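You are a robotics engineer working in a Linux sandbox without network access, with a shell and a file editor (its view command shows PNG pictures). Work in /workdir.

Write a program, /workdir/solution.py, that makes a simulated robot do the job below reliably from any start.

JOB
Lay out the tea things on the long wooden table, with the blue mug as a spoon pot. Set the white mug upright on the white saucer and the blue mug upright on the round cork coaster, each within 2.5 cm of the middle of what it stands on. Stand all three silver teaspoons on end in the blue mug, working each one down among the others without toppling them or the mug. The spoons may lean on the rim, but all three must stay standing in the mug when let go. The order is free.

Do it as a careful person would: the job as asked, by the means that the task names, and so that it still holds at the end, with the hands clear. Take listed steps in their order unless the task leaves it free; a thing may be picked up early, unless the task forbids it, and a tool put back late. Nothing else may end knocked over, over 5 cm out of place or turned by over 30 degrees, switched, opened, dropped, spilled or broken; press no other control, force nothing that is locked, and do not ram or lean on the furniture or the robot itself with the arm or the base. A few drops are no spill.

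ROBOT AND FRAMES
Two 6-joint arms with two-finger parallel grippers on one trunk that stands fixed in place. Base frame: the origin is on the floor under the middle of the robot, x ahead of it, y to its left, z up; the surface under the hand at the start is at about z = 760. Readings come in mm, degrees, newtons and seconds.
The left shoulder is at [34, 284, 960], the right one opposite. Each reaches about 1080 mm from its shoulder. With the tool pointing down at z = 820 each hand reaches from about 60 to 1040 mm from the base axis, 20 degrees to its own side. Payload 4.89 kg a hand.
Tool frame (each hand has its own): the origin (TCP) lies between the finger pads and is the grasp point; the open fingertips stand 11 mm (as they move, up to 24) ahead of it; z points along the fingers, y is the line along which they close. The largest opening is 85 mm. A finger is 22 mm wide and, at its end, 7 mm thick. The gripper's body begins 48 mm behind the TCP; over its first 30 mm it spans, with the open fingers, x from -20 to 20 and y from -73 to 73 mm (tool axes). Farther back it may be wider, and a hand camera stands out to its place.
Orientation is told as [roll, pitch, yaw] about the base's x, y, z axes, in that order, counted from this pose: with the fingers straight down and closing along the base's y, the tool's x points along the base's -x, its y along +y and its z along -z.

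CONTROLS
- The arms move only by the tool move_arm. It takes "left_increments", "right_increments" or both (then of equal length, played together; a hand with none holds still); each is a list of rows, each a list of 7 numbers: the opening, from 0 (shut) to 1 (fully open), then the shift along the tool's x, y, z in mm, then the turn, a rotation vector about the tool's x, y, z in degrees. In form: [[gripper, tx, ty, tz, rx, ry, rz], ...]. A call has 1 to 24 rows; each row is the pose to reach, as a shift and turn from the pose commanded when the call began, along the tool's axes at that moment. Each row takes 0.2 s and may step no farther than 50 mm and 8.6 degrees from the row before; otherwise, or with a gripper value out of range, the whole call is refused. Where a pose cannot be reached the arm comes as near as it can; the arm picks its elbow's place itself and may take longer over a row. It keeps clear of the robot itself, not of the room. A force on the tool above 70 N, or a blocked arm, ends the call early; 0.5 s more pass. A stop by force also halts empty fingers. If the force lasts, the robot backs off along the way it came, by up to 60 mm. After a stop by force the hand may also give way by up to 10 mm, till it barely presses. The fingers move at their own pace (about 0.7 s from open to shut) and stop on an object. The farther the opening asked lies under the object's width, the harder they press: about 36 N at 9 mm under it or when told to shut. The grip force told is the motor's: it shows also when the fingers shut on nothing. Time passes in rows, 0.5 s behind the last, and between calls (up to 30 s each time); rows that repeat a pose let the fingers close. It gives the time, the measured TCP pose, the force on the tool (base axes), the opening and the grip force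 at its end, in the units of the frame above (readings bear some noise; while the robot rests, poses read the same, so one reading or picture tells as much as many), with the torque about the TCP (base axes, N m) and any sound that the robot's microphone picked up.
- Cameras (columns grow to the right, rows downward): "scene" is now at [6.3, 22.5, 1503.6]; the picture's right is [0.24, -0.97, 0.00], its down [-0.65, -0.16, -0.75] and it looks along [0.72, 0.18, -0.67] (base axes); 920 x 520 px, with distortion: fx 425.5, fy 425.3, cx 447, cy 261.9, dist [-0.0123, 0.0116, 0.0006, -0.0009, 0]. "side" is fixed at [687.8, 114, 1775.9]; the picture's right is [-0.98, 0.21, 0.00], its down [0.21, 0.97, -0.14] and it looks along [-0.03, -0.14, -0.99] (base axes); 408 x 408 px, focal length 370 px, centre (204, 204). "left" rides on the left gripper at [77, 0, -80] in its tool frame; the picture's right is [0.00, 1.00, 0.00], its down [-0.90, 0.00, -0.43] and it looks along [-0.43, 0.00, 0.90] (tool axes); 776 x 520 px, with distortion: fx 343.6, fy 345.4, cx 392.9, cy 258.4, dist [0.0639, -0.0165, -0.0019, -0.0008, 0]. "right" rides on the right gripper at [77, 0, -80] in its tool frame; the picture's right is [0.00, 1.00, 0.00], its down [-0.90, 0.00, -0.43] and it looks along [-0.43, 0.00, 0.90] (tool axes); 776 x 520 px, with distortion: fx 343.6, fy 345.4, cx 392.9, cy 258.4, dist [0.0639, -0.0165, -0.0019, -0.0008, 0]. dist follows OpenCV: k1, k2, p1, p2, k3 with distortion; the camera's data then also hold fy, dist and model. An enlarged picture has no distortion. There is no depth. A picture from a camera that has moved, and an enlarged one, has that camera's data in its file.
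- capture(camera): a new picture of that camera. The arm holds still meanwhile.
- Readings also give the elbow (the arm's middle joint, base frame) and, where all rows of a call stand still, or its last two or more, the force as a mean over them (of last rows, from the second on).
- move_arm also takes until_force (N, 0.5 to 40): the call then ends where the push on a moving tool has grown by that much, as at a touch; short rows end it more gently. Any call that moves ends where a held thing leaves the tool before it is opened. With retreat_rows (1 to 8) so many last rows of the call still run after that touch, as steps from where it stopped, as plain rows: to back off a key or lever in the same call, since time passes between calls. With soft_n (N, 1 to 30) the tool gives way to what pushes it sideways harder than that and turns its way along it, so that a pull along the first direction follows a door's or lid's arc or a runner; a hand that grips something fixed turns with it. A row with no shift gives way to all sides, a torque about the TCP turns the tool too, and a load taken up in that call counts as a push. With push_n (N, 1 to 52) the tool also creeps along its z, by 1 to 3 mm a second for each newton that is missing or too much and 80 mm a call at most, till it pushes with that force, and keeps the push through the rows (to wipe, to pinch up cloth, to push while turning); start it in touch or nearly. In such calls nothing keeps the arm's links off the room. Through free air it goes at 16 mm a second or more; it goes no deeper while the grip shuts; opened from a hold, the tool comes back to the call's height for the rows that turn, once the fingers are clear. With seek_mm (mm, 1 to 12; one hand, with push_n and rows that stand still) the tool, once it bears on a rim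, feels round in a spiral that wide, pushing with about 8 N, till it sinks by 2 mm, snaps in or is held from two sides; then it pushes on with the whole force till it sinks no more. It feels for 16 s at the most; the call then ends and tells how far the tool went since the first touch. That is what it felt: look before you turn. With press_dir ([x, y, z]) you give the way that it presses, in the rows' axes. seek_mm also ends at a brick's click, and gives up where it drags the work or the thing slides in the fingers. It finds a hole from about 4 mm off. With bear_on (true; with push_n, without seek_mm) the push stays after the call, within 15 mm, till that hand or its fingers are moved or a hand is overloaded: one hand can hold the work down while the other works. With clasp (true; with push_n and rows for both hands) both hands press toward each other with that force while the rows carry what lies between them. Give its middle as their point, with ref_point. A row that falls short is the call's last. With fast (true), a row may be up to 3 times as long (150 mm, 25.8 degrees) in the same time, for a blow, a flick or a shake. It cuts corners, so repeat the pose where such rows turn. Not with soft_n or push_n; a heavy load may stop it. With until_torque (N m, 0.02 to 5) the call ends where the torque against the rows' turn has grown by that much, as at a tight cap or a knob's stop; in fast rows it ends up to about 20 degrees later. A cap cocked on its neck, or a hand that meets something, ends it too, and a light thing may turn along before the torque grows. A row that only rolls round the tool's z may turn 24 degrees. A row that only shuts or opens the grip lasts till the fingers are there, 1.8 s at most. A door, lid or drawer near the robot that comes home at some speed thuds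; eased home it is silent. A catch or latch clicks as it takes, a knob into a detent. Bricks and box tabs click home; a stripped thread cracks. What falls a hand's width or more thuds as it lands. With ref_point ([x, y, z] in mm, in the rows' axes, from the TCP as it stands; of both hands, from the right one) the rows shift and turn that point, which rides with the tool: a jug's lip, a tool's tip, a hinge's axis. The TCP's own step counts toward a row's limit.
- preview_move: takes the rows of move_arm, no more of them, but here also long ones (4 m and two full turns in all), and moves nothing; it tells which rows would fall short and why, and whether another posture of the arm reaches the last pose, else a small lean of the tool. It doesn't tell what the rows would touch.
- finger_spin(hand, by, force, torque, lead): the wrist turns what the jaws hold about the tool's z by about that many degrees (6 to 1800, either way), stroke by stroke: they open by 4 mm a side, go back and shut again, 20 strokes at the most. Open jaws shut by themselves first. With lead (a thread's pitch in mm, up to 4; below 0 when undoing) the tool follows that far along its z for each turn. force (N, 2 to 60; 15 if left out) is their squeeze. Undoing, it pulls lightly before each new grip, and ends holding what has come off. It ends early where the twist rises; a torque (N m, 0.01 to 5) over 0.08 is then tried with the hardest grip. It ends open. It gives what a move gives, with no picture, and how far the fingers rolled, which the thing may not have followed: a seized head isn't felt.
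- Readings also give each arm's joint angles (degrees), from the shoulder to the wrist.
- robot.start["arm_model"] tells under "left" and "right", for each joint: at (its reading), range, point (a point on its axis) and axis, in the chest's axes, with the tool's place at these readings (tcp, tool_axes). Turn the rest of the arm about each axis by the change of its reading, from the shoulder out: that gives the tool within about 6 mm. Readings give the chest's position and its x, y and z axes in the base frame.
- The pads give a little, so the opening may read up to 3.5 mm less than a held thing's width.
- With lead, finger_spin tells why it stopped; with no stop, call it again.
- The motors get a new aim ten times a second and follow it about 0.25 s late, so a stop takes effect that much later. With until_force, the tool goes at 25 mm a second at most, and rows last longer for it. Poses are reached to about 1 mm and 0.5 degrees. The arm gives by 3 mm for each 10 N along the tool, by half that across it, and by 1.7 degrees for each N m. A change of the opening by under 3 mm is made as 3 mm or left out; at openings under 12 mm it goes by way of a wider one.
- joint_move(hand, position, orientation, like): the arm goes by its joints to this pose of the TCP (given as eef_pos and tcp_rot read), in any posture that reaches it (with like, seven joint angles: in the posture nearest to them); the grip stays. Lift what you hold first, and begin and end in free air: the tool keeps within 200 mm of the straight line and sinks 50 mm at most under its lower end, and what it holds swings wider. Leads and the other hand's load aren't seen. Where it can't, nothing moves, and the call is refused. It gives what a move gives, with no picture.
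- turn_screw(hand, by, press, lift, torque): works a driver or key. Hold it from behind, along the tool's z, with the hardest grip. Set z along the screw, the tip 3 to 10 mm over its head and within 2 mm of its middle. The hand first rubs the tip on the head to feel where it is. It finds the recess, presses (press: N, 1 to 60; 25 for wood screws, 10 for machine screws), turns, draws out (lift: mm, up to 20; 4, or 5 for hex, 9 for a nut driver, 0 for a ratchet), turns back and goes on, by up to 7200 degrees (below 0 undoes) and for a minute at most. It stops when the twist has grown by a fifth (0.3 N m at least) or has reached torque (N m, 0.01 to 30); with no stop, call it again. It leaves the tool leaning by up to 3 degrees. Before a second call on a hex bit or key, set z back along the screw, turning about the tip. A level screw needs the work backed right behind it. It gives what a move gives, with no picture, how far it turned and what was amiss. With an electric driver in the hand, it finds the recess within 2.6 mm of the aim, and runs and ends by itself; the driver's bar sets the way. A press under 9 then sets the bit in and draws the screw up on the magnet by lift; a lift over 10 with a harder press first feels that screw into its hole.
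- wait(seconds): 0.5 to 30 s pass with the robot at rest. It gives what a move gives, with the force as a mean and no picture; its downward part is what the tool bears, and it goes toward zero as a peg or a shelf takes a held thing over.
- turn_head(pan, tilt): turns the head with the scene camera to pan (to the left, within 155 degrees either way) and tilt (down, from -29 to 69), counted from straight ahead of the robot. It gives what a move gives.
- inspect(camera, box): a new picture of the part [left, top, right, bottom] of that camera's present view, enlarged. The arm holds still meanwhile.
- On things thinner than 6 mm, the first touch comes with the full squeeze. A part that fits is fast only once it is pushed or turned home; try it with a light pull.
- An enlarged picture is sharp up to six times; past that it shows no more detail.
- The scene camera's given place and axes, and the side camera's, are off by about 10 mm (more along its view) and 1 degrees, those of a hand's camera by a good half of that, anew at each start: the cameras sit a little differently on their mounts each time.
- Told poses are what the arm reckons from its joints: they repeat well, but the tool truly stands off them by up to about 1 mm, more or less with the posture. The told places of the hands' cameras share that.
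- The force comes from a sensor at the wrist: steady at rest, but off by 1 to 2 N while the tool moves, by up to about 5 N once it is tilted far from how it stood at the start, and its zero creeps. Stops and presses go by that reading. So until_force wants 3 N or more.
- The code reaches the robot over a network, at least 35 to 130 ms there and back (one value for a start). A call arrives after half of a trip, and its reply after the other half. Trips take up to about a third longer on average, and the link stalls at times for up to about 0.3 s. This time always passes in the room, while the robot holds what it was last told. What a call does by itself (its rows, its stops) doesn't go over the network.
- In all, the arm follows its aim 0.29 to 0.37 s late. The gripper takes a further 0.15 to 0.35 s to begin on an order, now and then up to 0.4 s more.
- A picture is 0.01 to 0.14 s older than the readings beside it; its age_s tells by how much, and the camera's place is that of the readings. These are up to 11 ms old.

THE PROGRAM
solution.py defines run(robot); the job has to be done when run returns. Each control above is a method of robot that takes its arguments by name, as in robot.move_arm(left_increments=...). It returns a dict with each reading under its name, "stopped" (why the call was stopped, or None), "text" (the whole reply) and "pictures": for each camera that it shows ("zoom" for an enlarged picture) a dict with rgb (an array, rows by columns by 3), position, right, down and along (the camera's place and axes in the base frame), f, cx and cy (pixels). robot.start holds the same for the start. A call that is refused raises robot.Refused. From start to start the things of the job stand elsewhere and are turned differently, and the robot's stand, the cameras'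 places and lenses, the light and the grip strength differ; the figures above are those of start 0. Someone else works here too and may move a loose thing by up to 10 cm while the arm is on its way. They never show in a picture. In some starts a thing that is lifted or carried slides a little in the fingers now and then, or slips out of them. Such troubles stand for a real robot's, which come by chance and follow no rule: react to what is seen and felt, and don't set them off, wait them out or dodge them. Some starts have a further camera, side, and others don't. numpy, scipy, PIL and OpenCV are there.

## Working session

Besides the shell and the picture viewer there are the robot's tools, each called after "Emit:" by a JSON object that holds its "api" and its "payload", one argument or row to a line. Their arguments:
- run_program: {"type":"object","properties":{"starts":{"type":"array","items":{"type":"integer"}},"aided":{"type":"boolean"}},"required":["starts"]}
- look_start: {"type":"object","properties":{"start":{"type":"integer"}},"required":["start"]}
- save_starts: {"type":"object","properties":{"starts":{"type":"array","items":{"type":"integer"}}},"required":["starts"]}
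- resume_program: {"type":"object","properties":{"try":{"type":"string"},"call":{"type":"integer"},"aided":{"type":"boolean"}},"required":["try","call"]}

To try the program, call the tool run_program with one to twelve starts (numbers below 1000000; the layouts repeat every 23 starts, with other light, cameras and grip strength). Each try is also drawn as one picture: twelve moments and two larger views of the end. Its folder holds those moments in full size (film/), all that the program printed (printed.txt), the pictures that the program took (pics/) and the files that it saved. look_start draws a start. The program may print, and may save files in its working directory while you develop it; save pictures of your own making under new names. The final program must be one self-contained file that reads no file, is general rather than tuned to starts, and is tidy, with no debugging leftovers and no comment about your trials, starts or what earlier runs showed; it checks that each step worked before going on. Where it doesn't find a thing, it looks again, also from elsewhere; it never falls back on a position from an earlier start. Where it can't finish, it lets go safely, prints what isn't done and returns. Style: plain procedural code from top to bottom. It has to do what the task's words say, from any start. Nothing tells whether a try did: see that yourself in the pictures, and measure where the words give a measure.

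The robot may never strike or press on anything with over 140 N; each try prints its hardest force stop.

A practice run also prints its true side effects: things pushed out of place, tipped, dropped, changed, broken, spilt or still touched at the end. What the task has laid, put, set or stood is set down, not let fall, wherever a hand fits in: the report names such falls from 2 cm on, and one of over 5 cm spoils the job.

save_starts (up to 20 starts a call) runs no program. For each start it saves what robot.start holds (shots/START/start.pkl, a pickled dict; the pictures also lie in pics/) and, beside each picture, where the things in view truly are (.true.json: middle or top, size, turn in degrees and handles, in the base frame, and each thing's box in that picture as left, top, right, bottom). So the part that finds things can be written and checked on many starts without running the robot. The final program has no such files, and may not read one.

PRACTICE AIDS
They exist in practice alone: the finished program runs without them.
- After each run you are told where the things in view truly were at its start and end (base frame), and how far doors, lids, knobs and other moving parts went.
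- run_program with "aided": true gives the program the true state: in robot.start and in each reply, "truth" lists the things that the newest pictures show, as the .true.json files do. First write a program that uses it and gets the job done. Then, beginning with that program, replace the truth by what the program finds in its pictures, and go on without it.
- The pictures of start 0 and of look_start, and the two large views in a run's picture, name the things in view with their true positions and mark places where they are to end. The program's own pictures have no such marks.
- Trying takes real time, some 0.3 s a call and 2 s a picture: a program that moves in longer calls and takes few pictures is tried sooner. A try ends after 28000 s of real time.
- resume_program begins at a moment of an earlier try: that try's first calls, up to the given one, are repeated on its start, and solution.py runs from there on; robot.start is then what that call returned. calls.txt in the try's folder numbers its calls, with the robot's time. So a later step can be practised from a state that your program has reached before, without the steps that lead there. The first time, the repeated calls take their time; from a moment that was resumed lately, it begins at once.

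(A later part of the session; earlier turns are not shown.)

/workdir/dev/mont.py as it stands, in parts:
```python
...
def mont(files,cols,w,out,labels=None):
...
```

Emit:
{"api": "run_program", "payload": {
  "starts": [122,123,124,125,126,127,128,129,130,131]
}}

```text
start 122: the program ran to its end; ended at 552 s after 243 calls; force stops 0; side effects: none; picture: runs/021_start122/film.png
truly, at the start (base frame, mm): mug middle [539.0, -46.0, 807.0], turned -120.0 degrees; saucer top [700.0, -215.0, 766.0], turned -90.0 degrees; mug middle [860.0, -127.0, 807.0], turned 110.0 degrees; coaster top [850.0, 22.0, 766.0], turned -90.0 degrees; teaspoon middle [868.0, 172.0, 767.0], turned 49.0 degrees; mug top [866.0, -144.0, 767.0], turned 110.0 degrees; teaspoon middle [683.0, 107.0, 767.0], turned 23.0 degrees; teaspoon middle [721.0, 298.0, 767.0], turned -59.0 degrees; lid middle [540.0, -340.0, 970.0], turned -80.0 degrees; water bottle middle [540.0, -340.0, 866.0], turned -80.0 degrees; grey remote minus key middle [570.0, 232.0, 783.0], slid to -0.0 (shut 0.0, open 1.0); grey remote plus key middle [590.0, 233.0, 783.0], slid to -0.0 (shut 0.0, open 1.0); grey remote light key middle [551.0, 231.0, 783.0], slid to -0.0 (shut 0.0, open 1.0); grey remote swing key middle [570.0, 250.0, 783.0], slid to -0.0 (shut 0.0, open 1.0); grey remote mode key middle [590.0, 251.0, 783.0], slid to -0.0 (shut 0.0, open 1.0); grey remote turbo key middle [551.0, 249.0, 783.0], slid to -0.0 (shut 0.0, open 1.0)
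truly, at the end (base frame, mm): mug middle [699.0, -231.0, 814.0], turned -114.0 degrees; saucer top [700.0, -215.0, 766.0], turned -90.0 degrees; mug middle [861.0, 36.0, 813.0], turned 48.0 degrees; coaster top [850.0, 22.0, 766.0], turned -90.0 degrees; teaspoon middle [868.0, 18.0, 835.0], turned 131.0 degrees; mug top [849.0, 23.0, 773.0], turned 48.0 degrees; teaspoon middle [860.0, -1.0, 839.0], turned 120.0 degrees; teaspoon middle [853.0, 4.0, 836.0], turned 105.0 degrees; lid middle [540.0, -340.0, 970.0], turned -80.0 degrees; air conditioner switch rocker middle [350.0, -615.0, 1103.0], turned to 7.0 degrees (shut -7.0, open 7.0); water bottle middle [540.0, -340.0, 866.0], turned -80.0 degrees; room thermometer middle [306.0, 350.0, 802.0], turned -90.0 degrees; kettle base plug middle [580.0, -618.0, 930.0], turned 180.0 degrees
truly, parts that move: grey remote minus key slides from 0 (shut) to 1 (open) mm: -0 at the start, -0 to -0 on the way, -0 at the end; grey remote plus key slides from 0 (shut) to 1 (open) mm: -0 at the start, -0 to -0 on the way, -0 at the end; grey remote light key slides from 0 (shut) to 1 (open) mm: -0 at the start, -0 to -0 on the way, -0 at the end; grey remote swing key slides from 0 (shut) to 1 (open) mm: -0 at the start, -0 to -0 on the way, -0 at the end; grey remote mode key slides from 0 (shut) to 1 (open) mm: -0 at the start, -0 to -0 on the way, -0 at the end; grey remote turbo key slides from 0 (shut) to 1 (open) mm: -0 at the start, -0 to -0 on the way, -0 at the end; kettle lid turns from 0 (shut) to 82 (open) degrees: -0 at the start, -0 to -0 on the way, -0 at the end; kettle switch turns from 0 (shut) to 14 (open) degrees: 0 at the start, 0 to 0 on the way, 0 at the end
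The tea things are laid out.

start 123: the program ran to its end; ended at 428 s after 204 calls; force stops 0; side effects: none; picture: runs/021_start123/film.png
truly, at the start (base frame, mm): mug middle [706.0, 117.0, 807.0], turned 60.0 degrees; saucer top [550.0, 265.0, 766.0], turned 90.0 degrees; mug middle [353.0, 255.0, 807.0], turned -70.0 degrees; coaster top [347.0, 31.0, 766.0], turned 68.0 degrees; teaspoon middle [358.0, -140.0, 767.0], turned -166.0 degrees; mug top [347.0, 272.0, 767.0], turned -70.0 degrees; teaspoon middle [599.0, -25.0, 767.0], turned 162.0 degrees; teaspoon middle [489.0, -257.0, 767.0], turned -28.0 degrees; lid middle [710.0, 390.0, 970.0], turned 100.0 degrees; kettle lid middle [439.0, 445.0, 975.0], turned to -0.0 degrees (shut 0.0, open 82.0); grey remote swing key middle [680.0, -200.0, 783.0], slid to -0.0 (shut 0.0, open 1.0); grey remote minus key middle [680.0, -182.0, 783.0], slid to -0.0 (shut 0.0, open 1.0); grey remote mode key middle [661.0, -201.0, 783.0], slid to -0.0 (shut 0.0, open 1.0); grey remote turbo key middle [699.0, -199.0, 783.0], slid to -0.0 (shut 0.0, open 1.0); grey remote plus key middle [660.0, -183.0, 783.0], slid to -0.0 (shut 0.0, open 1.0); grey remote fan key middle [681.0, -218.0, 783.0], slid to -0.0 (shut 0.0, open 1.0)
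truly, at the end (base frame, mm): mug middle [554.0, 279.0, 814.0], turned 74.0 degrees; saucer top [550.0, 265.0, 766.0], turned 90.0 degrees; mug middle [349.0, 12.0, 813.0], turned -70.0 degrees; coaster top [347.0, 31.0, 766.0], turned 68.0 degrees; teaspoon middle [319.0, 22.0, 838.0], turned -12.0 degrees; mug top [343.0, 29.0, 773.0], turned -70.0 degrees; teaspoon middle [330.0, 14.0, 835.0], turned 28.0 degrees; teaspoon middle [322.0, 48.0, 840.0], turned -45.0 degrees; kettle lid middle [439.0, 445.0, 975.0], turned to -0.0 degrees (shut 0.0, open 82.0); kettle middle [440.0, 473.0, 874.0], turned 90.0 degrees; lid middle [710.0, 390.0, 970.0], turned 100.0 degrees; kettle base middle [440.0, 442.0, 771.0], turned 90.0 degrees
truly, parts that move: kettle lid turns from 0 (shut) to 82 (open) degrees: -0 at the start, -0 to -0 on the way, -0 at the end; grey remote swing key slides from 0 (shut) to 1 (open) mm: -0 at the start, -0 to -0 on the way, -0 at the end; grey remote minus key slides from 0 (shut) to 1 (open) mm: -0 at the start, -0 to -0 on the way, -0 at the end; grey remote mode key slides from 0 (shut) to 1 (open) mm: -0 at the start, -0 to -0 on the way, -0 at the end; grey remote turbo key slides from 0 (shut) to 1 (open) mm: -0 at the start, -0 to -0 on the way, -0 at the end; grey remote plus key slides from 0 (shut) to 1 (open) mm: -0 at the start, -0 to -0 on the way, -0 at the end; grey remote fan key slides from 0 (shut) to 1 (open) mm: -0 at the start, -0 to -0 on the way, -0 at the end; grey remote light key slides from 0 (shut) to 1 (open) mm: -0 at the start, -0 to -0 on the way, -0 at the end
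The tea things are laid out.

start 124: the program ran to its end; ended at 531 s after 244 calls; force stops 0; side effects: none; picture: runs/021_start124/film.png
truly, at the start (base frame, mm): mug middle [550.0, -65.0, 807.0], turned -120.0 degrees; saucer top [700.0, -215.0, 766.0], turned -90.0 degrees; mug middle [870.0, -160.0, 807.0], turned 110.0 degrees; coaster top [906.0, 53.0, 766.0], turned 134.0 degrees; teaspoon middle [890.0, 222.0, 767.0], turned -90.0 degrees; mug top [876.0, -177.0, 767.0], turned 110.0 degrees; teaspoon middle [692.0, 82.0, 767.0], turned -18.0 degrees; teaspoon middle [804.0, 269.0, 767.0], turned -111.0 degrees; lid middle [540.0, -340.0, 970.0], turned -80.0 degrees; grey remote mode key middle [590.0, 251.0, 783.0], slid to -0.0 (shut 0.0, open 1.0); grey remote plus key middle [590.0, 233.0, 783.0], slid to -0.0 (shut 0.0, open 1.0); grey remote power key middle [589.0, 268.0, 783.0], slid to -0.0 (shut 0.0, open 1.0); grey remote swing key middle [570.0, 250.0, 783.0], slid to -0.0 (shut 0.0, open 1.0); grey remote minus key middle [570.0, 232.0, 783.0], slid to -0.0 (shut 0.0, open 1.0); grey remote fan key middle [569.0, 267.0, 783.0], slid to -0.0 (shut 0.0, open 1.0); grey remote turbo key middle [551.0, 249.0, 783.0], slid to -0.0 (shut 0.0, open 1.0)
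truly, at the end (base frame, mm): mug middle [692.0, -229.0, 814.0], turned -118.0 degrees; saucer top [700.0, -215.0, 766.0], turned -90.0 degrees; mug middle [887.0, 48.0, 813.0], turned -172.0 degrees; coaster top [906.0, 53.0, 766.0], turned 134.0 degrees; teaspoon middle [923.0, 46.0, 835.0], turned 137.0 degrees; mug top [904.0, 51.0, 773.0], turned -172.0 degrees; teaspoon middle [924.0, 31.0, 840.0], turned 130.0 degrees; teaspoon middle [910.0, 28.0, 838.0], turned 113.0 degrees; lid middle [540.0, -340.0, 970.0], turned -80.0 degrees; air conditioner switch rocker middle [350.0, -615.0, 1103.0], turned to 7.0 degrees (shut -7.0, open 7.0); water bottle middle [540.0, -340.0, 866.0], turned -80.0 degrees; room thermometer middle [306.0, 350.0, 802.0], turned -90.0 degrees; kettle base plug middle [580.0, -618.0, 930.0], turned 180.0 degrees
truly, parts that move: grey remote mode key slides from 0 (shut) to 1 (open) mm: -0 at the start, -0 to -0 on the way, -0 at the end; grey remote plus key slides from 0 (shut) to 1 (open) mm: -0 at the start, -0 to -0 on the way, -0 at the end; grey remote power key slides from 0 (shut) to 1 (open) mm: -0 at the start, -0 to -0 on the way, -0 at the end; grey remote swing key slides from 0 (shut) to 1 (open) mm: -0 at the start, -0 to -0 on the way, -0 at the end; grey remote minus key slides from 0 (shut) to 1 (open) mm: -0 at the start, -0 to -0 on the way, -0 at the end; grey remote fan key slides from 0 (shut) to 1 (open) mm: -0 at the start, -0 to -0 on the way, -0 at the end; grey remote turbo key slides from 0 (shut) to 1 (open) mm: -0 at the start, -0 to -0 on the way, -0 at the end; kettle lid turns from 0 (shut) to 82 (open) degrees: -0 at the start, -0 to -0 on the way, -0 at the end
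The tea things are laid out.

start 125: the program ran to its end; ended at 446 s after 208 calls; force stops 0; side effects: none; picture: runs/021_start125/film.png
truly, at the start (base frame, mm): mug middle [564.0, -103.0, 807.0], turned -120.0 degrees; saucer top [700.0, -265.0, 766.0], turned -90.0 degrees; mug middle [868.0, -262.0, 807.0], turned 110.0 degrees; coaster top [872.0, -111.0, 766.0], turned 155.0 degrees; teaspoon middle [920.0, 165.0, 767.0], turned -93.0 degrees; mug top [874.0, -279.0, 767.0], turned 110.0 degrees; teaspoon middle [580.0, 10.0, 767.0], turned -4.0 degrees; teaspoon middle [820.0, 178.0, 767.0], turned -99.0 degrees; lid middle [540.0, -390.0, 970.0], turned -80.0 degrees; grey remote light key middle [551.0, 181.0, 783.0], slid to -0.0 (shut 0.0, open 1.0); grey remote minus key middle [570.0, 182.0, 783.0], slid to -0.0 (shut 0.0, open 1.0); grey remote turbo key middle [551.0, 199.0, 783.0], slid to -0.0 (shut 0.0, open 1.0); grey remote swing key middle [570.0, 200.0, 783.0], slid to -0.0 (shut 0.0, open 1.0); grey remote plus key middle [590.0, 183.0, 783.0], slid to -0.0 (shut 0.0, open 1.0); grey remote timer key middle [550.0, 216.0, 783.0], slid to -0.0 (shut 0.0, open 1.0); grey remote mode key middle [590.0, 201.0, 783.0], slid to -0.0 (shut 0.0, open 1.0)
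truly, at the end (base frame, mm): mug middle [707.0, -280.0, 814.0], turned -69.0 degrees; saucer top [700.0, -265.0, 766.0], turned -90.0 degrees; mug middle [889.0, -109.0, 813.0], turned 21.0 degrees; coaster top [872.0, -111.0, 766.0], turned 155.0 degrees; teaspoon middle [870.0, -133.0, 835.0], turned 88.0 degrees; mug top [872.0, -115.0, 773.0], turned 21.0 degrees; teaspoon middle [889.0, -139.0, 841.0], turned 123.0 degrees; teaspoon middle [892.0, -129.0, 838.0], turned 137.0 degrees; lid middle [540.0, -390.0, 970.0], turned -80.0 degrees; water bottle middle [540.0, -390.0, 866.0], turned -80.0 degrees; room thermometer middle [306.0, 300.0, 802.0], turned -90.0 degrees; tumbler middle [540.0, -260.0, 806.0], turned -90.0 degrees; kettle base plug middle [580.0, -668.0, 930.0], turned 180.0 degrees
truly, parts that move: grey remote light key slides from 0 (shut) to 1 (open) mm: -0 at the start, -0 to -0 on the way, -0 at the end; grey remote minus key slides from 0 (shut) to 1 (open) mm: -0 at the start, -0 to -0 on the way, -0 at the end; grey remote turbo key slides from 0 (shut) to 1 (open) mm: -0 at the start, -0 to -0 on the way, -0 at the end; grey remote swing key slides from 0 (shut) to 1 (open) mm: -0 at the start, -0 to -0 on the way, -0 at the end; grey remote plus key slides from 0 (shut) to 1 (open) mm: -0 at the start, -0 to -0 on the way, -0 at the end; grey remote timer key slides from 0 (shut) to 1 (open) mm: -0 at the start, -0 to -0 on the way, -0 at the end; grey remote mode key slides from 0 (shut) to 1 (open) mm: -0 at the start, -0 to -0 on the way, -0 at the end; kettle lid turns from 0 (shut) to 82 (open) degrees: -0 at the start, -0 to -0 on the way, -0 at the end
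The tea things are laid out.

start 126: the program ran to its end; ended at 705 s after 326 calls; force stops 0; side effects: none; picture: runs/021_start126/film.png
truly, at the start (base frame, mm): mug middle [493.0, 63.0, 807.0], turned -120.0 degrees; saucer top [700.0, -265.0, 766.0], turned -90.0 degrees; mug middle [870.0, -210.0, 807.0], turned 110.0 degrees; coaster top [897.0, -24.0, 766.0], turned 109.0 degrees; teaspoon middle [890.0, 172.0, 767.0], turned -90.0 degrees; mug top [876.0, -227.0, 767.0], turned 110.0 degrees; teaspoon middle [657.0, 24.0, 767.0], turned -155.0 degrees; teaspoon middle [729.0, 204.0, 767.0], turned -86.0 degrees; lid middle [540.0, -390.0, 970.0], turned -80.0 degrees; kettle lid middle [810.0, -446.0, 975.0], turned to -0.0 degrees (shut 0.0, open 82.0); water bottle middle [540.0, -390.0, 866.0], turned -80.0 degrees; kettle middle [810.0, -474.0, 874.0], turned -90.0 degrees; triple-a battery middle [613.0, 323.0, 769.0], turned -92.0 degrees; triple-a battery middle [610.0, 348.0, 769.0], turned -86.0 degrees; kettle switch middle [713.0, -498.0, 798.0], turned to 0.0 degrees (shut 0.0, open 14.0); triple-a battery middle [613.0, 376.0, 769.0], turned -85.0 degrees
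truly, at the end (base frame, mm): mug middle [693.0, -278.0, 814.0], turned -121.0 degrees; saucer top [700.0, -265.0, 766.0], turned -90.0 degrees; mug middle [905.0, -8.0, 813.0], turned 58.0 degrees; coaster top [897.0, -24.0, 766.0], turned 109.0 degrees; teaspoon middle [899.0, -47.0, 838.0], turned 115.0 degrees; mug top [896.0, -23.0, 773.0], turned 58.0 degrees; teaspoon middle [911.0, -33.0, 836.0], turned 109.0 degrees; teaspoon middle [917.0, -42.0, 840.0], turned 130.0 degrees; lid middle [540.0, -390.0, 970.0], turned -80.0 degrees; air conditioner switch rocker middle [350.0, -665.0, 1103.0], turned to 7.0 degrees (shut -7.0, open 7.0); water bottle middle [540.0, -390.0, 866.0], turned -80.0 degrees; room thermometer middle [306.0, 300.0, 802.0], turned -90.0 degrees; tumbler middle [540.0, -260.0, 806.0], turned -90.0 degrees; kettle base plug middle [580.0, -668.0, 930.0], turned 180.0 degrees
truly, parts that move: kettle lid turns from 0 (shut) to 82 (open) degrees: -0 at the start, -0 to -0 on the way, -0 at the end; kettle switch turns from 0 (shut) to 14 (open) degrees: 0 at the start, 0 to 0 on the way, 0 at the end; air conditioner switch rocker turns from -7 (shut) to 7 (open) degrees: 7 at the start, 7 to 7 on the way, 7 at the end; grey remote light key slides from 0 (shut) to 1 (open) mm: -0 at the start, -0 to -0 on the way, -0 at the end; grey remote turbo key slides from 0 (shut) to 1 (open) mm: -0 at the start, -0 to -0 on the way, -0 at the end; grey remote minus key slides from 0 (shut) to 1 (open) mm: -0 at the start, -0 to -0 on the way, -0 at the end; grey remote timer key slides from 0 (shut) to 1 (open) mm: -0 at the start, -0 to -0 on the way, -0 at the end; grey remote swing key slides from 0 (shut) to 1 (open) mm: -0 at the start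, -0 to -0 on the way, -0 at the end
The tea things are laid out.

start 127: the program ran to its end; ended at 447 s after 206 calls; force stops 0; side effects: none; picture: runs/021_start127/film.png
truly, at the start (base frame, mm): mug middle [538.0, -15.0, 807.0], turned -120.0 degrees; saucer top [700.0, -165.0, 766.0], turned -90.0 degrees; mug middle [877.0, -133.0, 807.0], turned 110.0 degrees; coaster top [895.0, 123.0, 766.0], turned -93.0 degrees; teaspoon middle [866.0, 280.0, 767.0], turned 27.0 degrees; mug top [883.0, -150.0, 767.0], turned 110.0 degrees; teaspoon middle [580.0, 110.0, 767.0], turned -4.0 degrees; teaspoon middle [700.0, 275.0, 767.0], turned 75.0 degrees; lid middle [540.0, -290.0, 970.0], turned -80.0 degrees; water bottle middle [540.0, -290.0, 866.0], turned -80.0 degrees; grey remote light key middle [552.0, 281.0, 783.0], slid to -0.0 (shut 0.0, open 1.0); grey remote minus key middle [570.0, 282.0, 783.0], slid to -0.0 (shut 0.0, open 1.0); grey remote turbo key middle [551.0, 299.0, 783.0], slid to -0.0 (shut 0.0, open 1.0); kettle lid middle [810.0, -346.0, 975.0], turned to -0.0 degrees (shut 0.0, open 82.0); grey remote swing key middle [570.0, 300.0, 783.0], slid to -0.0 (shut 0.0, open 1.0); tumbler middle [540.0, -160.0, 806.0], turned -90.0 degrees
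truly, at the end (base frame, mm): mug middle [695.0, -180.0, 814.0], turned -105.0 degrees; saucer top [700.0, -165.0, 766.0], turned -90.0 degrees; mug middle [877.0, 128.0, 813.0], turned 152.0 degrees; coaster top [895.0, 123.0, 766.0], turned -93.0 degrees; teaspoon middle [917.0, 118.0, 838.0], turned 167.0 degrees; mug top [893.0, 120.0, 773.0], turned 152.0 degrees; teaspoon middle [904.0, 93.0, 841.0], turned 128.0 degrees; teaspoon middle [905.0, 106.0, 834.0], turned 169.0 degrees; air conditioner switch rocker middle [350.0, -565.0, 1103.0], turned to 7.0 degrees (shut -7.0, open 7.0); lid middle [540.0, -290.0, 970.0], turned -80.0 degrees; water bottle middle [540.0, -290.0, 866.0], turned -80.0 degrees; kettle base plug middle [580.0, -568.0, 930.0], turned 180.0 degrees; room thermometer middle [306.0, 400.0, 802.0], turned -90.0 degrees; grey remote timer key middle [550.0, 316.0, 783.0], slid to -0.0 (shut 0.0, open 1.0); grey remote turbo key middle [551.0, 299.0, 783.0], slid to -0.0 (shut 0.0, open 1.0); grey remote light key middle [552.0, 281.0, 783.0], slid to -0.0 (shut 0.0, open 1.0)
truly, parts that move: grey remote light key slides from 0 (shut) to 1 (open) mm: -0 at the start, -0 to -0 on the way, -0 at the end; grey remote minus key slides from 0 (shut) to 1 (open) mm: -0 at the start, -0 to -0 on the way, -0 at the end; grey remote turbo key slides from 0 (shut) to 1 (open) mm: -0 at the start, -0 to -0 on the way, -0 at the end; kettle lid turns from 0 (shut) to 82 (open) degrees: -0 at the start, -0 to -0 on the way, -0 at the end; grey remote swing key slides from 0 (shut) to 1 (open) mm: -0 at the start, -0 to -0 on the way, -0 at the end; kettle switch turns from 0 (shut) to 14 (open) degrees: 0 at the start, 0 to 0 on the way, 0 at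 the end; grey remote timer key slides from 0 (shut) to 1 (open) mm: -0 at the start, -0 to -0 on the way, -0 at the end; air conditioner switch rocker turns from -7 (shut) to 7 (open) degrees: 7 at the start, 7 to 7 on the way, 7 at the end
The tea things are laid out.

start 128: the program ran to its end; ended at 566 s after 254 calls; force stops 0; side effects: none; picture: runs/021_start128/film.png
truly, at the start (base frame, mm): mug middle [503.0, -98.0, 807.0], turned -120.0 degrees; saucer top [700.0, -265.0, 766.0], turned -90.0 degrees; mug middle [907.0, -215.0, 807.0], turned 110.0 degrees; coaster top [914.0, -22.0, 766.0], turned 109.0 degrees; teaspoon middle [920.0, 146.0, 767.0], turned -107.0 degrees; mug top [913.0, -232.0, 767.0], turned 110.0 degrees; teaspoon middle [681.0, 46.0, 767.0], turned -26.0 degrees; teaspoon middle [769.0, 214.0, 767.0], turned -66.0 degrees; lid middle [540.0, -390.0, 970.0], turned -80.0 degrees; water bottle middle [540.0, -390.0, 866.0], turned -80.0 degrees; tumbler middle [540.0, -260.0, 806.0], turned -90.0 degrees; grey remote light key middle [551.0, 181.0, 783.0], slid to -0.0 (shut 0.0, open 1.0); grey remote turbo key middle [551.0, 199.0, 783.0], slid to -0.0 (shut 0.0, open 1.0); grey remote minus key middle [570.0, 182.0, 783.0], slid to -0.0 (shut 0.0, open 1.0); grey remote swing key middle [570.0, 200.0, 783.0], slid to -0.0 (shut 0.0, open 1.0); grey remote timer key middle [550.0, 217.0, 783.0], slid to -0.0 (shut 0.0, open 1.0)
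truly, at the end (base frame, mm): mug middle [696.0, -282.0, 814.0], turned -108.0 degrees; saucer top [700.0, -265.0, 766.0], turned -90.0 degrees; mug middle [917.0, -5.0, 813.0], turned 72.0 degrees; coaster top [914.0, -22.0, 766.0], turned 109.0 degrees; teaspoon middle [930.0, -21.0, 835.0], turned 176.0 degrees; mug top [912.0, -22.0, 773.0], turned 72.0 degrees; teaspoon middle [929.0, -45.0, 840.0], turned 124.0 degrees; teaspoon middle [935.0, -27.0, 838.0], turned 160.0 degrees; lid middle [540.0, -390.0, 970.0], turned -80.0 degrees; water bottle middle [540.0, -390.0, 866.0], turned -80.0 degrees; room thermometer middle [306.0, 300.0, 802.0], turned -90.0 degrees; tumbler middle [540.0, -260.0, 806.0], turned -90.0 degrees; kettle base plug middle [580.0, -668.0, 930.0], turned -180.0 degrees
truly, parts that move: grey remote light key slides from 0 (shut) to 1 (open) mm: -0 at the start, -0 to -0 on the way, -0 at the end; grey remote turbo key slides from 0 (shut) to 1 (open) mm: -0 at the start, -0 to -0 on the way, -0 at the end; grey remote minus key slides from 0 (shut) to 1 (open) mm: -0 at the start, -0 to -0 on the way, -0 at the end; grey remote swing key slides from 0 (shut) to 1 (open) mm: -0 at the start, -0 to -0 on the way, -0 at the end; grey remote timer key slides from 0 (shut) to 1 (open) mm: -0 at the start, -0 to -0 on the way, -0 at the end; kettle switch turns from 0 (shut) to 14 (open) degrees: 0 at the start, 0 to 0 on the way, 0 at the end; kettle lid turns from 0 (shut) to 82 (open) degrees: -0 at the start, -0 to -0 on the way, -0 at the end; grey remote fan key slides from 0 (shut) to 1 (open) mm: -0 at the start, -0 to -0 on the way, -0 at the end
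The tea things are laid out.

start 129: the program ran to its end; ended at 577 s after 268 calls; force stops 0; side effects: none; picture: runs/021_start129/film.png
truly, at the start (base frame, mm): mug middle [657.0, 2.0, 807.0], turned -120.0 degrees; saucer top [750.0, -165.0, 766.0], turned -90.0 degrees; mug middle [920.0, -110.0, 807.0], turned 110.0 degrees; coaster top [837.0, 230.0, 766.0], turned 40.0 degrees; teaspoon middle [980.0, 233.0, 767.0], turned 119.0 degrees; mug top [926.0, -127.0, 767.0], turned 110.0 degrees; teaspoon middle [630.0, 110.0, 767.0], turned -4.0 degrees; teaspoon middle [738.0, 222.0, 767.0], turned 91.0 degrees; lid middle [590.0, -290.0, 970.0], turned -80.0 degrees; water bottle middle [590.0, -290.0, 866.0], turned -80.0 degrees; kettle lid middle [860.0, -346.0, 975.0], turned to -0.0 degrees (shut 0.0, open 82.0); kettle switch middle [763.0, -398.0, 798.0], turned to 0.0 degrees (shut 0.0, open 14.0); tumbler middle [590.0, -160.0, 806.0], turned -90.0 degrees; kettle middle [860.0, -374.0, 874.0], turned -90.0 degrees; saucer middle [750.0, -165.0, 770.0], turned -90.0 degrees; kettle base plug middle [630.0, -568.0, 930.0], turned 180.0 degrees
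truly, at the end (base frame, mm): mug middle [743.0, -179.0, 814.0], turned -117.0 degrees; saucer top [750.0, -165.0, 766.0], turned -90.0 degrees; mug middle [841.0, 245.0, 813.0], turned 63.0 degrees; coaster top [837.0, 230.0, 766.0], turned 40.0 degrees; teaspoon middle [855.0, 238.0, 838.0], turned -161.0 degrees; mug top [833.0, 229.0, 773.0], turned 63.0 degrees; teaspoon middle [855.0, 247.0, 841.0], turned -141.0 degrees; teaspoon middle [839.0, 248.0, 835.0], turned -147.0 degrees; air conditioner switch rocker middle [400.0, -565.0, 1103.0], turned to 7.0 degrees (shut -7.0, open 7.0); lid middle [590.0, -290.0, 970.0], turned -80.0 degrees; water bottle middle [590.0, -290.0, 866.0], turned -80.0 degrees; room thermometer middle [356.0, 400.0, 802.0], turned -90.0 degrees; kettle base plug middle [630.0, -568.0, 930.0], turned 180.0 degrees
truly, parts that move: kettle lid turns from 0 (shut) to 82 (open) degrees: -0 at the start, -0 to -0 on the way, -0 at the end; kettle switch turns from 0 (shut) to 14 (open) degrees: 0 at the start, 0 to 0 on the way, 0 at the end; air conditioner switch rocker turns from -7 (shut) to 7 (open) degrees: 7 at the start, 7 to 7 on the way, 7 at the end; grey remote light key slides from 0 (shut) to 1 (open) mm: -0 at the start, -0 to -0 on the way, -0 at the end; grey remote turbo key slides from 0 (shut) to 1 (open) mm: -0 at the start, -0 to -0 on the way, -0 at the end; grey remote minus key slides from 0 (shut) to 1 (open) mm: -0 at the start, -0 to -0 on the way, -0 at the end; grey remote plus key slides from 0 (shut) to 1 (open) mm: -0 at the start, -0 to -0 on the way, -0 at the end; grey remote mode key slides from 0 (shut) to 1 (open) mm: -0 at the start, -0 to -0 on the way, -0 at the end
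The tea things are laid out.

start 130: the program ran to its end; ended at 557 s after 256 calls; force stops 0; side effects: none; picture: runs/021_start130/film.png
truly, at the start (base frame, mm): mug middle [618.0, -28.0, 807.0], turned -120.0 degrees; saucer top [700.0, -215.0, 766.0], turned -90.0 degrees; mug middle [879.0, -199.0, 807.0], turned 110.0 degrees; coaster top [896.0, -12.0, 766.0], turned -101.0 degrees; teaspoon middle [890.0, 222.0, 767.0], turned -90.0 degrees; mug top [885.0, -216.0, 767.0], turned 110.0 degrees; teaspoon middle [734.0, 134.0, 767.0], turned 90.0 degrees; teaspoon middle [754.0, 261.0, 767.0], turned 10.0 degrees; lid middle [540.0, -340.0, 970.0], turned -80.0 degrees; water bottle middle [540.0, -340.0, 866.0], turned -80.0 degrees; grey remote power key middle [589.0, 268.0, 783.0], slid to -0.0 (shut 0.0, open 1.0); grey remote mode key middle [590.0, 251.0, 783.0], slid to -0.0 (shut 0.0, open 1.0); grey remote plus key middle [590.0, 233.0, 783.0], slid to -0.0 (shut 0.0, open 1.0); grey remote fan key middle [569.0, 267.0, 783.0], slid to -0.0 (shut 0.0, open 1.0); grey remote swing key middle [570.0, 250.0, 783.0], slid to -0.0 (shut 0.0, open 1.0); tumbler middle [540.0, -210.0, 806.0], turned -90.0 degrees
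truly, at the end (base frame, mm): mug middle [694.0, -228.0, 814.0], turned -117.0 degrees; saucer top [700.0, -215.0, 766.0], turned -90.0 degrees; mug middle [883.0, 4.0, 813.0], turned 131.0 degrees; coaster top [896.0, -12.0, 766.0], turned -101.0 degrees; teaspoon middle [895.0, -30.0, 835.0], turned 128.0 degrees; mug top [895.0, -10.0, 773.0], turned 131.0 degrees; teaspoon middle [920.0, -24.0, 841.0], turned 160.0 degrees; teaspoon middle [912.0, -26.0, 838.0], turned 139.0 degrees; lid middle [540.0, -340.0, 970.0], turned -80.0 degrees; air conditioner switch rocker middle [350.0, -615.0, 1103.0], turned to 7.0 degrees (shut -7.0, open 7.0); water bottle middle [540.0, -340.0, 866.0], turned -80.0 degrees; room thermometer middle [306.0, 350.0, 802.0], turned -90.0 degrees; kettle base plug middle [580.0, -618.0, 930.0], turned 180.0 degrees
truly, parts that move: grey remote power key slides from 0 (shut) to 1 (open) mm: -0 at the start, -0 to -0 on the way, -0 at the end; grey remote mode key slides from 0 (shut) to 1 (open) mm: -0 at the start, -0 to -0 on the way, -0 at the end; grey remote plus key slides from 0 (shut) to 1 (open) mm: -0 at the start, -0 to -0 on the way, -0 at the end; grey remote fan key slides from 0 (shut) to 1 (open) mm: -0 at the start, -0 to -0 on the way, -0 at the end; grey remote swing key slides from 0 (shut) to 1 (open) mm: -0 at the start, -0 to -0 on the way, -0 at the end; kettle lid turns from 0 (shut) to 82 (open) degrees: -0 at the start, -0 to -0 on the way, -0 at the end; kettle switch turns from 0 (shut) to 14 (open) degrees: 0 at the start, 0 to 0 on the way, 0 at the end; air conditioner switch rocker turns from -7 (shut) to 7 (open) degrees: 7 at the start, 7 to 7 on the way, 7 at the end
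The tea things are laid out.

start 131: the program ran to its end; ended at 433 s after 203 calls; force stops 0; side effects: none; picture: runs/021_start131/film.png
truly, at the start (base frame, mm): mug middle [494.0, -94.0, 807.0], turned -120.0 degrees; saucer top [700.0, -265.0, 766.0], turned -90.0 degrees; mug middle [904.0, -227.0, 807.0], turned 110.0 degrees; coaster top [918.0, 8.0, 766.0], turned -43.0 degrees; teaspoon middle [890.0, 172.0, 767.0], turned -90.0 degrees; mug top [910.0, -244.0, 767.0], turned 110.0 degrees; teaspoon middle [621.0, 6.0, 767.0], turned -91.0 degrees; teaspoon middle [697.0, 94.0, 767.0], turned 98.0 degrees; lid middle [540.0, -390.0, 970.0], turned -80.0 degrees; kettle lid middle [810.0, -446.0, 975.0], turned to -0.0 degrees (shut 0.0, open 82.0); water bottle middle [540.0, -390.0, 866.0], turned -80.0 degrees; grey remote plus key middle [590.0, 183.0, 783.0], slid to -0.0 (shut 0.0, open 1.0); grey remote minus key middle [570.0, 182.0, 783.0], slid to -0.0 (shut 0.0, open 1.0); grey remote light key middle [551.0, 181.0, 783.0], slid to -0.0 (shut 0.0, open 1.0); grey remote mode key middle [590.0, 201.0, 783.0], slid to -0.0 (shut 0.0, open 1.0); grey remote swing key middle [570.0, 200.0, 783.0], slid to -0.0 (shut 0.0, open 1.0)
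truly, at the end (base frame, mm): mug middle [696.0, -281.0, 814.0], turned -110.0 degrees; saucer top [700.0, -265.0, 766.0], turned -90.0 degrees; mug middle [935.0, 9.0, 813.0], turned 14.0 degrees; coaster top [918.0, 8.0, 766.0], turned -43.0 degrees; teaspoon middle [931.0, -10.0, 835.0], turned 158.0 degrees; mug top [917.0, 5.0, 773.0], turned 14.0 degrees; teaspoon middle [932.0, -21.0, 841.0], turned 124.0 degrees; teaspoon middle [941.0, 3.0, 837.0], turned 152.0 degrees; lid middle [540.0, -390.0, 970.0], turned -80.0 degrees; water bottle middle [540.0, -390.0, 866.0], turned -80.0 degrees; room thermometer middle [306.0, 300.0, 802.0], turned -90.0 degrees; tumbler middle [540.0, -260.0, 806.0], turned -90.0 degrees
truly, parts that move: kettle lid turns from 0 (shut) to 82 (open) degrees: -0 at the start, -0 to -0 on the way, -0 at the end; grey remote plus key slides from 0 (shut) to 1 (open) mm: -0 at the start, -0 to -0 on the way, -0 at the end; grey remote minus key slides from 0 (shut) to 1 (open) mm: -0 at the start, -0 to -0 on the way, -0 at the end; grey remote light key slides from 0 (shut) to 1 (open) mm: -0 at the start, -0 to -0 on the way, -0 at the end; grey remote mode key slides from 0 (shut) to 1 (open) mm: -0 at the start, -0 to -0 on the way, -0 at the end; grey remote swing key slides from 0 (shut) to 1 (open) mm: -0 at the start, -0 to -0 on the way, -0 at the end; kettle switch turns from 0 (shut) to 14 (open) degrees: 0 at the start, 0 to 0 on the way, 0 at the end; grey remote turbo key slides from 0 (shut) to 1 (open) mm: -0 at the start, -0 to -0 on the way, -0 at the end
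The tea things are laid out.
```

```bash
cd /workdir && md5sum solution.py dev/final_v1.py && ls runs/021_start126 runs/021_start126/film && ls runs/021_start126/pics | wc -l && ls runs/021_start126/pics | tail -8 && head -5 runs/021_start126/calls.txt && cat runs/021_start126/printed.txt | cut -c1-200
python - <<'E'
import numpy as np
# end truth of run 021: white mug middle+yaw, saucer, blue axis, coaster, spoon middles
T={122:((699,-231,-114),(700,-215),(849,23),(850,22),[(868,18,835),(860,-1,839),(853,4,836)]),
123:((554,279,74),(550,265),(343,29),(347,31),[(319,22,838),(330,14,835),(322,48,840)]),
124:((692,-229,-118),(700,-215),(904,51),(906,53),[(923,46,835),(924,31,840),(910,28,838)]),
125:((707,-280,-69),(700,-265),(872,-115),(872,-111),[(870,-133,835),(889,-139,841),(892,-129,838)]),
126:((693,-278,-121),(700,-265),(896,-23),(897,-24),[(899,-47,838),(911,-33,836),(917,-42,840)]),
127:((695,-180,-105),(700,-165),(893,120),(895,123),[(917,118,838),(904,93,841),(905,106,834)]),
128:((696,-282,-108),(700,-265),(912,-22),(914,-22),[(930,-21,835),(929,-45,840),(935,-27,838)]),
129:((743,-179,-117),(750,-165),(833,229),(837,230),[(855,238,838),(855,247,841),(839,248,835)]),
130:((694,-228,-117),(700,-215),(895,-10),(896,-12),[(895,-30,835),(920,-24,841),(912,-26,838)]),
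131:((696,-281,-110),(700,-265),(917,5),(918,8),[(931,-10,835),(932,-21,841),(941,3,837)])}
for s,(w,sa,b,c,sp) in T.items():
    a=np.radians(w[2]); ax=np.array(w[:2])-18.5*np.array([np.cos(a),np.sin(a)])
    n=open(f'runs/021_start{s}/calls.txt').read().count('turn_head')
    print(s,'white axis off %.1f (with handle %.1f)'%(np.linalg.norm(ax-sa),np.linalg.norm(np.subtract(w[:2],sa))),'blue off %.1f'%np.linalg.norm(np.subtract(b,c)),'spoons r',[round(float(np.linalg.norm(np.subtract(p[:2],b)))) for p in sp],'surveys',n)
E
```

```text
3595159ee09e960f60371b52c5d9ed75  solution.py
3595159ee09e960f60371b52c5d9ed75  dev/final_v1.py
runs/021_start126:
calls.txt
film
film.png
pics
printed.txt
solution.py

runs/021_start126/film:
00_0s.png
01_20s.png
02_44s.png
03_100s.png
04_133s.png
05_178s.png
06_228s.png
07_271s.png
08_368s.png
09_473s.png
10_605s.png
11_705s.png
294
361_zoom.json
361_zoom.png
363_right.json
363_right.png
364_zoom.json
364_zoom.png
365_zoom.json
365_zoom.png
1 1.7 s move_arm
2 4.0 s move_arm
3 5.5 s move_arm
4 7.6 s move_arm
5 8.8 s turn_head
The tea things are laid out.
122 white axis off 6.6 (with handle 16.0) blue off 1.4 spoons r [20, 26, 19] surveys 3
123 white axis off 3.9 (with handle 14.6) blue off 4.5 spoons r [25, 20, 28] surveys 2
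124 white axis off 2.4 (with handle 16.1) blue off 2.8 spoons r [20, 28, 24] surveys 3
125 white axis off 2.3 (with handle 16.6) blue off 4.0 spoons r [18, 29, 24] surveys 2
126 white axis off 3.8 (with handle 14.8) blue off 1.4 spoons r [24, 18, 28] surveys 4
127 white axis off 2.9 (with handle 15.8) blue off 3.6 spoons r [24, 29, 18] surveys 2
128 white axis off 1.8 (with handle 17.5) blue off 2.0 spoons r [18, 29, 24] surveys 3
129 white axis off 2.9 (with handle 15.7) blue off 4.1 spoons r [24, 28, 20] surveys 3
130 white axis off 4.2 (with handle 14.3) blue off 2.2 spoons r [20, 29, 23] surveys 3
131 white axis off 2.7 (with handle 16.5) blue off 3.2 spoons r [21, 30, 24] surveys 2
```

```bash
cd /workdir && for s in 122 124 126 128 129 130; do echo "== $s"; python - $s <<'E'
import sys
L=[l.split() for l in open(f'runs/021_start{sys.argv[1]}/calls.txt')]
ks=[i for i,l in enumerate(L) if l[3]=='turn_head']
for k in ks[1:-1]:
    print('  survey at call',L[k][0],':',' '.join(f"{L[i][3][0]}{float(L[i][1])-float(L[i-1][1]):.1f}" for i in range(k-16,k)))
E
done; ls runs/021_start122/pics | grep png | sed -n 1,20p | tr '\n' ' '; cat dev/mont.py
```

```text
== 122
  survey at call 88 : c0.2 c0.2 m6.6 m5.5 m6.5 i0.1 c0.2 m2.2 m3.8 m0.9 m1.8 m1.5 m1.8 m2.0 m6.5 m4.1
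== 124
  survey at call 68 : c0.1 m4.8 m3.5 m6.7 m1.0 i0.1 c0.1 c0.1 m1.0 m3.3 m1.6 m1.7 m1.8 m5.2 m6.6 m2.4
== 126
  survey at call 124 : m6.6 m1.1 m4.6 i0.0 c0.2 c0.1 m2.1 m3.9 m0.9 m1.7 m1.5 m3.1 m1.7 m1.9 m4.6 m4.5
  survey at call 206 : m8.3 m5.2 m6.4 i0.1 c0.1 c0.1 m2.2 m3.8 m1.0 m1.7 m1.5 m4.3 m1.5 m1.9 m4.7 m3.3
== 128
  survey at call 149 : i0.2 m6.9 m4.0 m5.7 i0.2 c0.2 c0.1 m2.3 m3.9 m1.1 m1.8 m1.5 m1.6 m1.9 m5.6 m4.2
== 129
  survey at call 163 : i0.2 m4.3 c0.3 i0.2 i0.1 m6.6 m2.9 i0.1 c0.2 m2.2 m3.8 m0.9 m1.5 m1.5 m2.0 m5.0
== 130
  survey at call 151 : i0.2 m6.6 m5.7 m6.0 i0.1 c0.2 c0.2 m2.2 m3.9 m1.8 m1.8 m1.4 m1.8 m1.9 m5.1 m4.4
000_left.png 000_right.png 000_scene.png 000_side.png 007_scene.png 008_zoom.png 010_left.png 013_left.png 015_left.png 018_left.png 020_left.png 023_left.png 027_right.png 029_right.png 032_right.png 034_right.png 037_right.png 039_right.png 045_zoom.png 046_right.png import sys,cv2,numpy as np
def mont(files,cols,w,out,labels=None):
    ims=[]
    for i,f in enumerate(files):
        im=cv2.imread(f) if isinstance(f,str) else f
        h=int(im.shape[0]*w/im.shape[1]); im=cv2.resize(im,(w,h),interpolation=cv2.INTER_AREA if w<im.shape[1] else cv2.INTER_CUBIC)
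        if labels: cv2.putText(im,str(labels[i]),(4,18),0,0.6,(0,255,255),2)
        ims.append(im)
    H=max(i.shape[0] for i in ims)
    ims=[np.pad(i,((0,H-i.shape[0]),(0,0),(0,0))) for i in ims]
    while len(ims)%cols: ims.append(np.zeros_like(ims[0]))
    cv2.imwrite(out,np.vstack([np.hstack(ims[i:i+cols]) for i in range(0,len(ims),cols)]))
if __name__=='__main__':
    out,cols,w=sys.argv[1],int(sys.argv[2]),int(sys.argv[3]); fs=sys.argv[4:]
    mont(fs,cols,w,out,[f.replace('/pics','').replace('.png','')[-22:] for f in fs])
```

```bash
cd /workdir && cat > dev/t30.py <<'E'
import sys,glob,os,cv2; sys.path.insert(0,'dev')
from mont import mont
ims,labs=[],[]
for r in sys.argv[1:]:
    P=sorted(glob.glob(f'runs/{r}/pics/*.png'))
    Z=[P[i+1] for i,p in enumerate(P[:-1]) if p.endswith('_scene.png') and not os.path.basename(p).startswith('000')]
    row=(Z+[None]*4)[:4]
    for k,z in enumerate(row):
        if z is None: ims.append(cv2.imread(Z[0])[20:400,130:800]*0); labs.append(''); continue
        ims.append(cv2.imread(z)[20:400,130:800].copy()); labs.append(f"{r[-3:]} survey {k}")
mont(ims,4,480,'dev/m1.png',labs)
E
rm -f dev/m1.png; python dev/t30.py 021_start122 021_start124 021_start126 021_start128 021_start129 021_start130
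```

```text
(no output)
```

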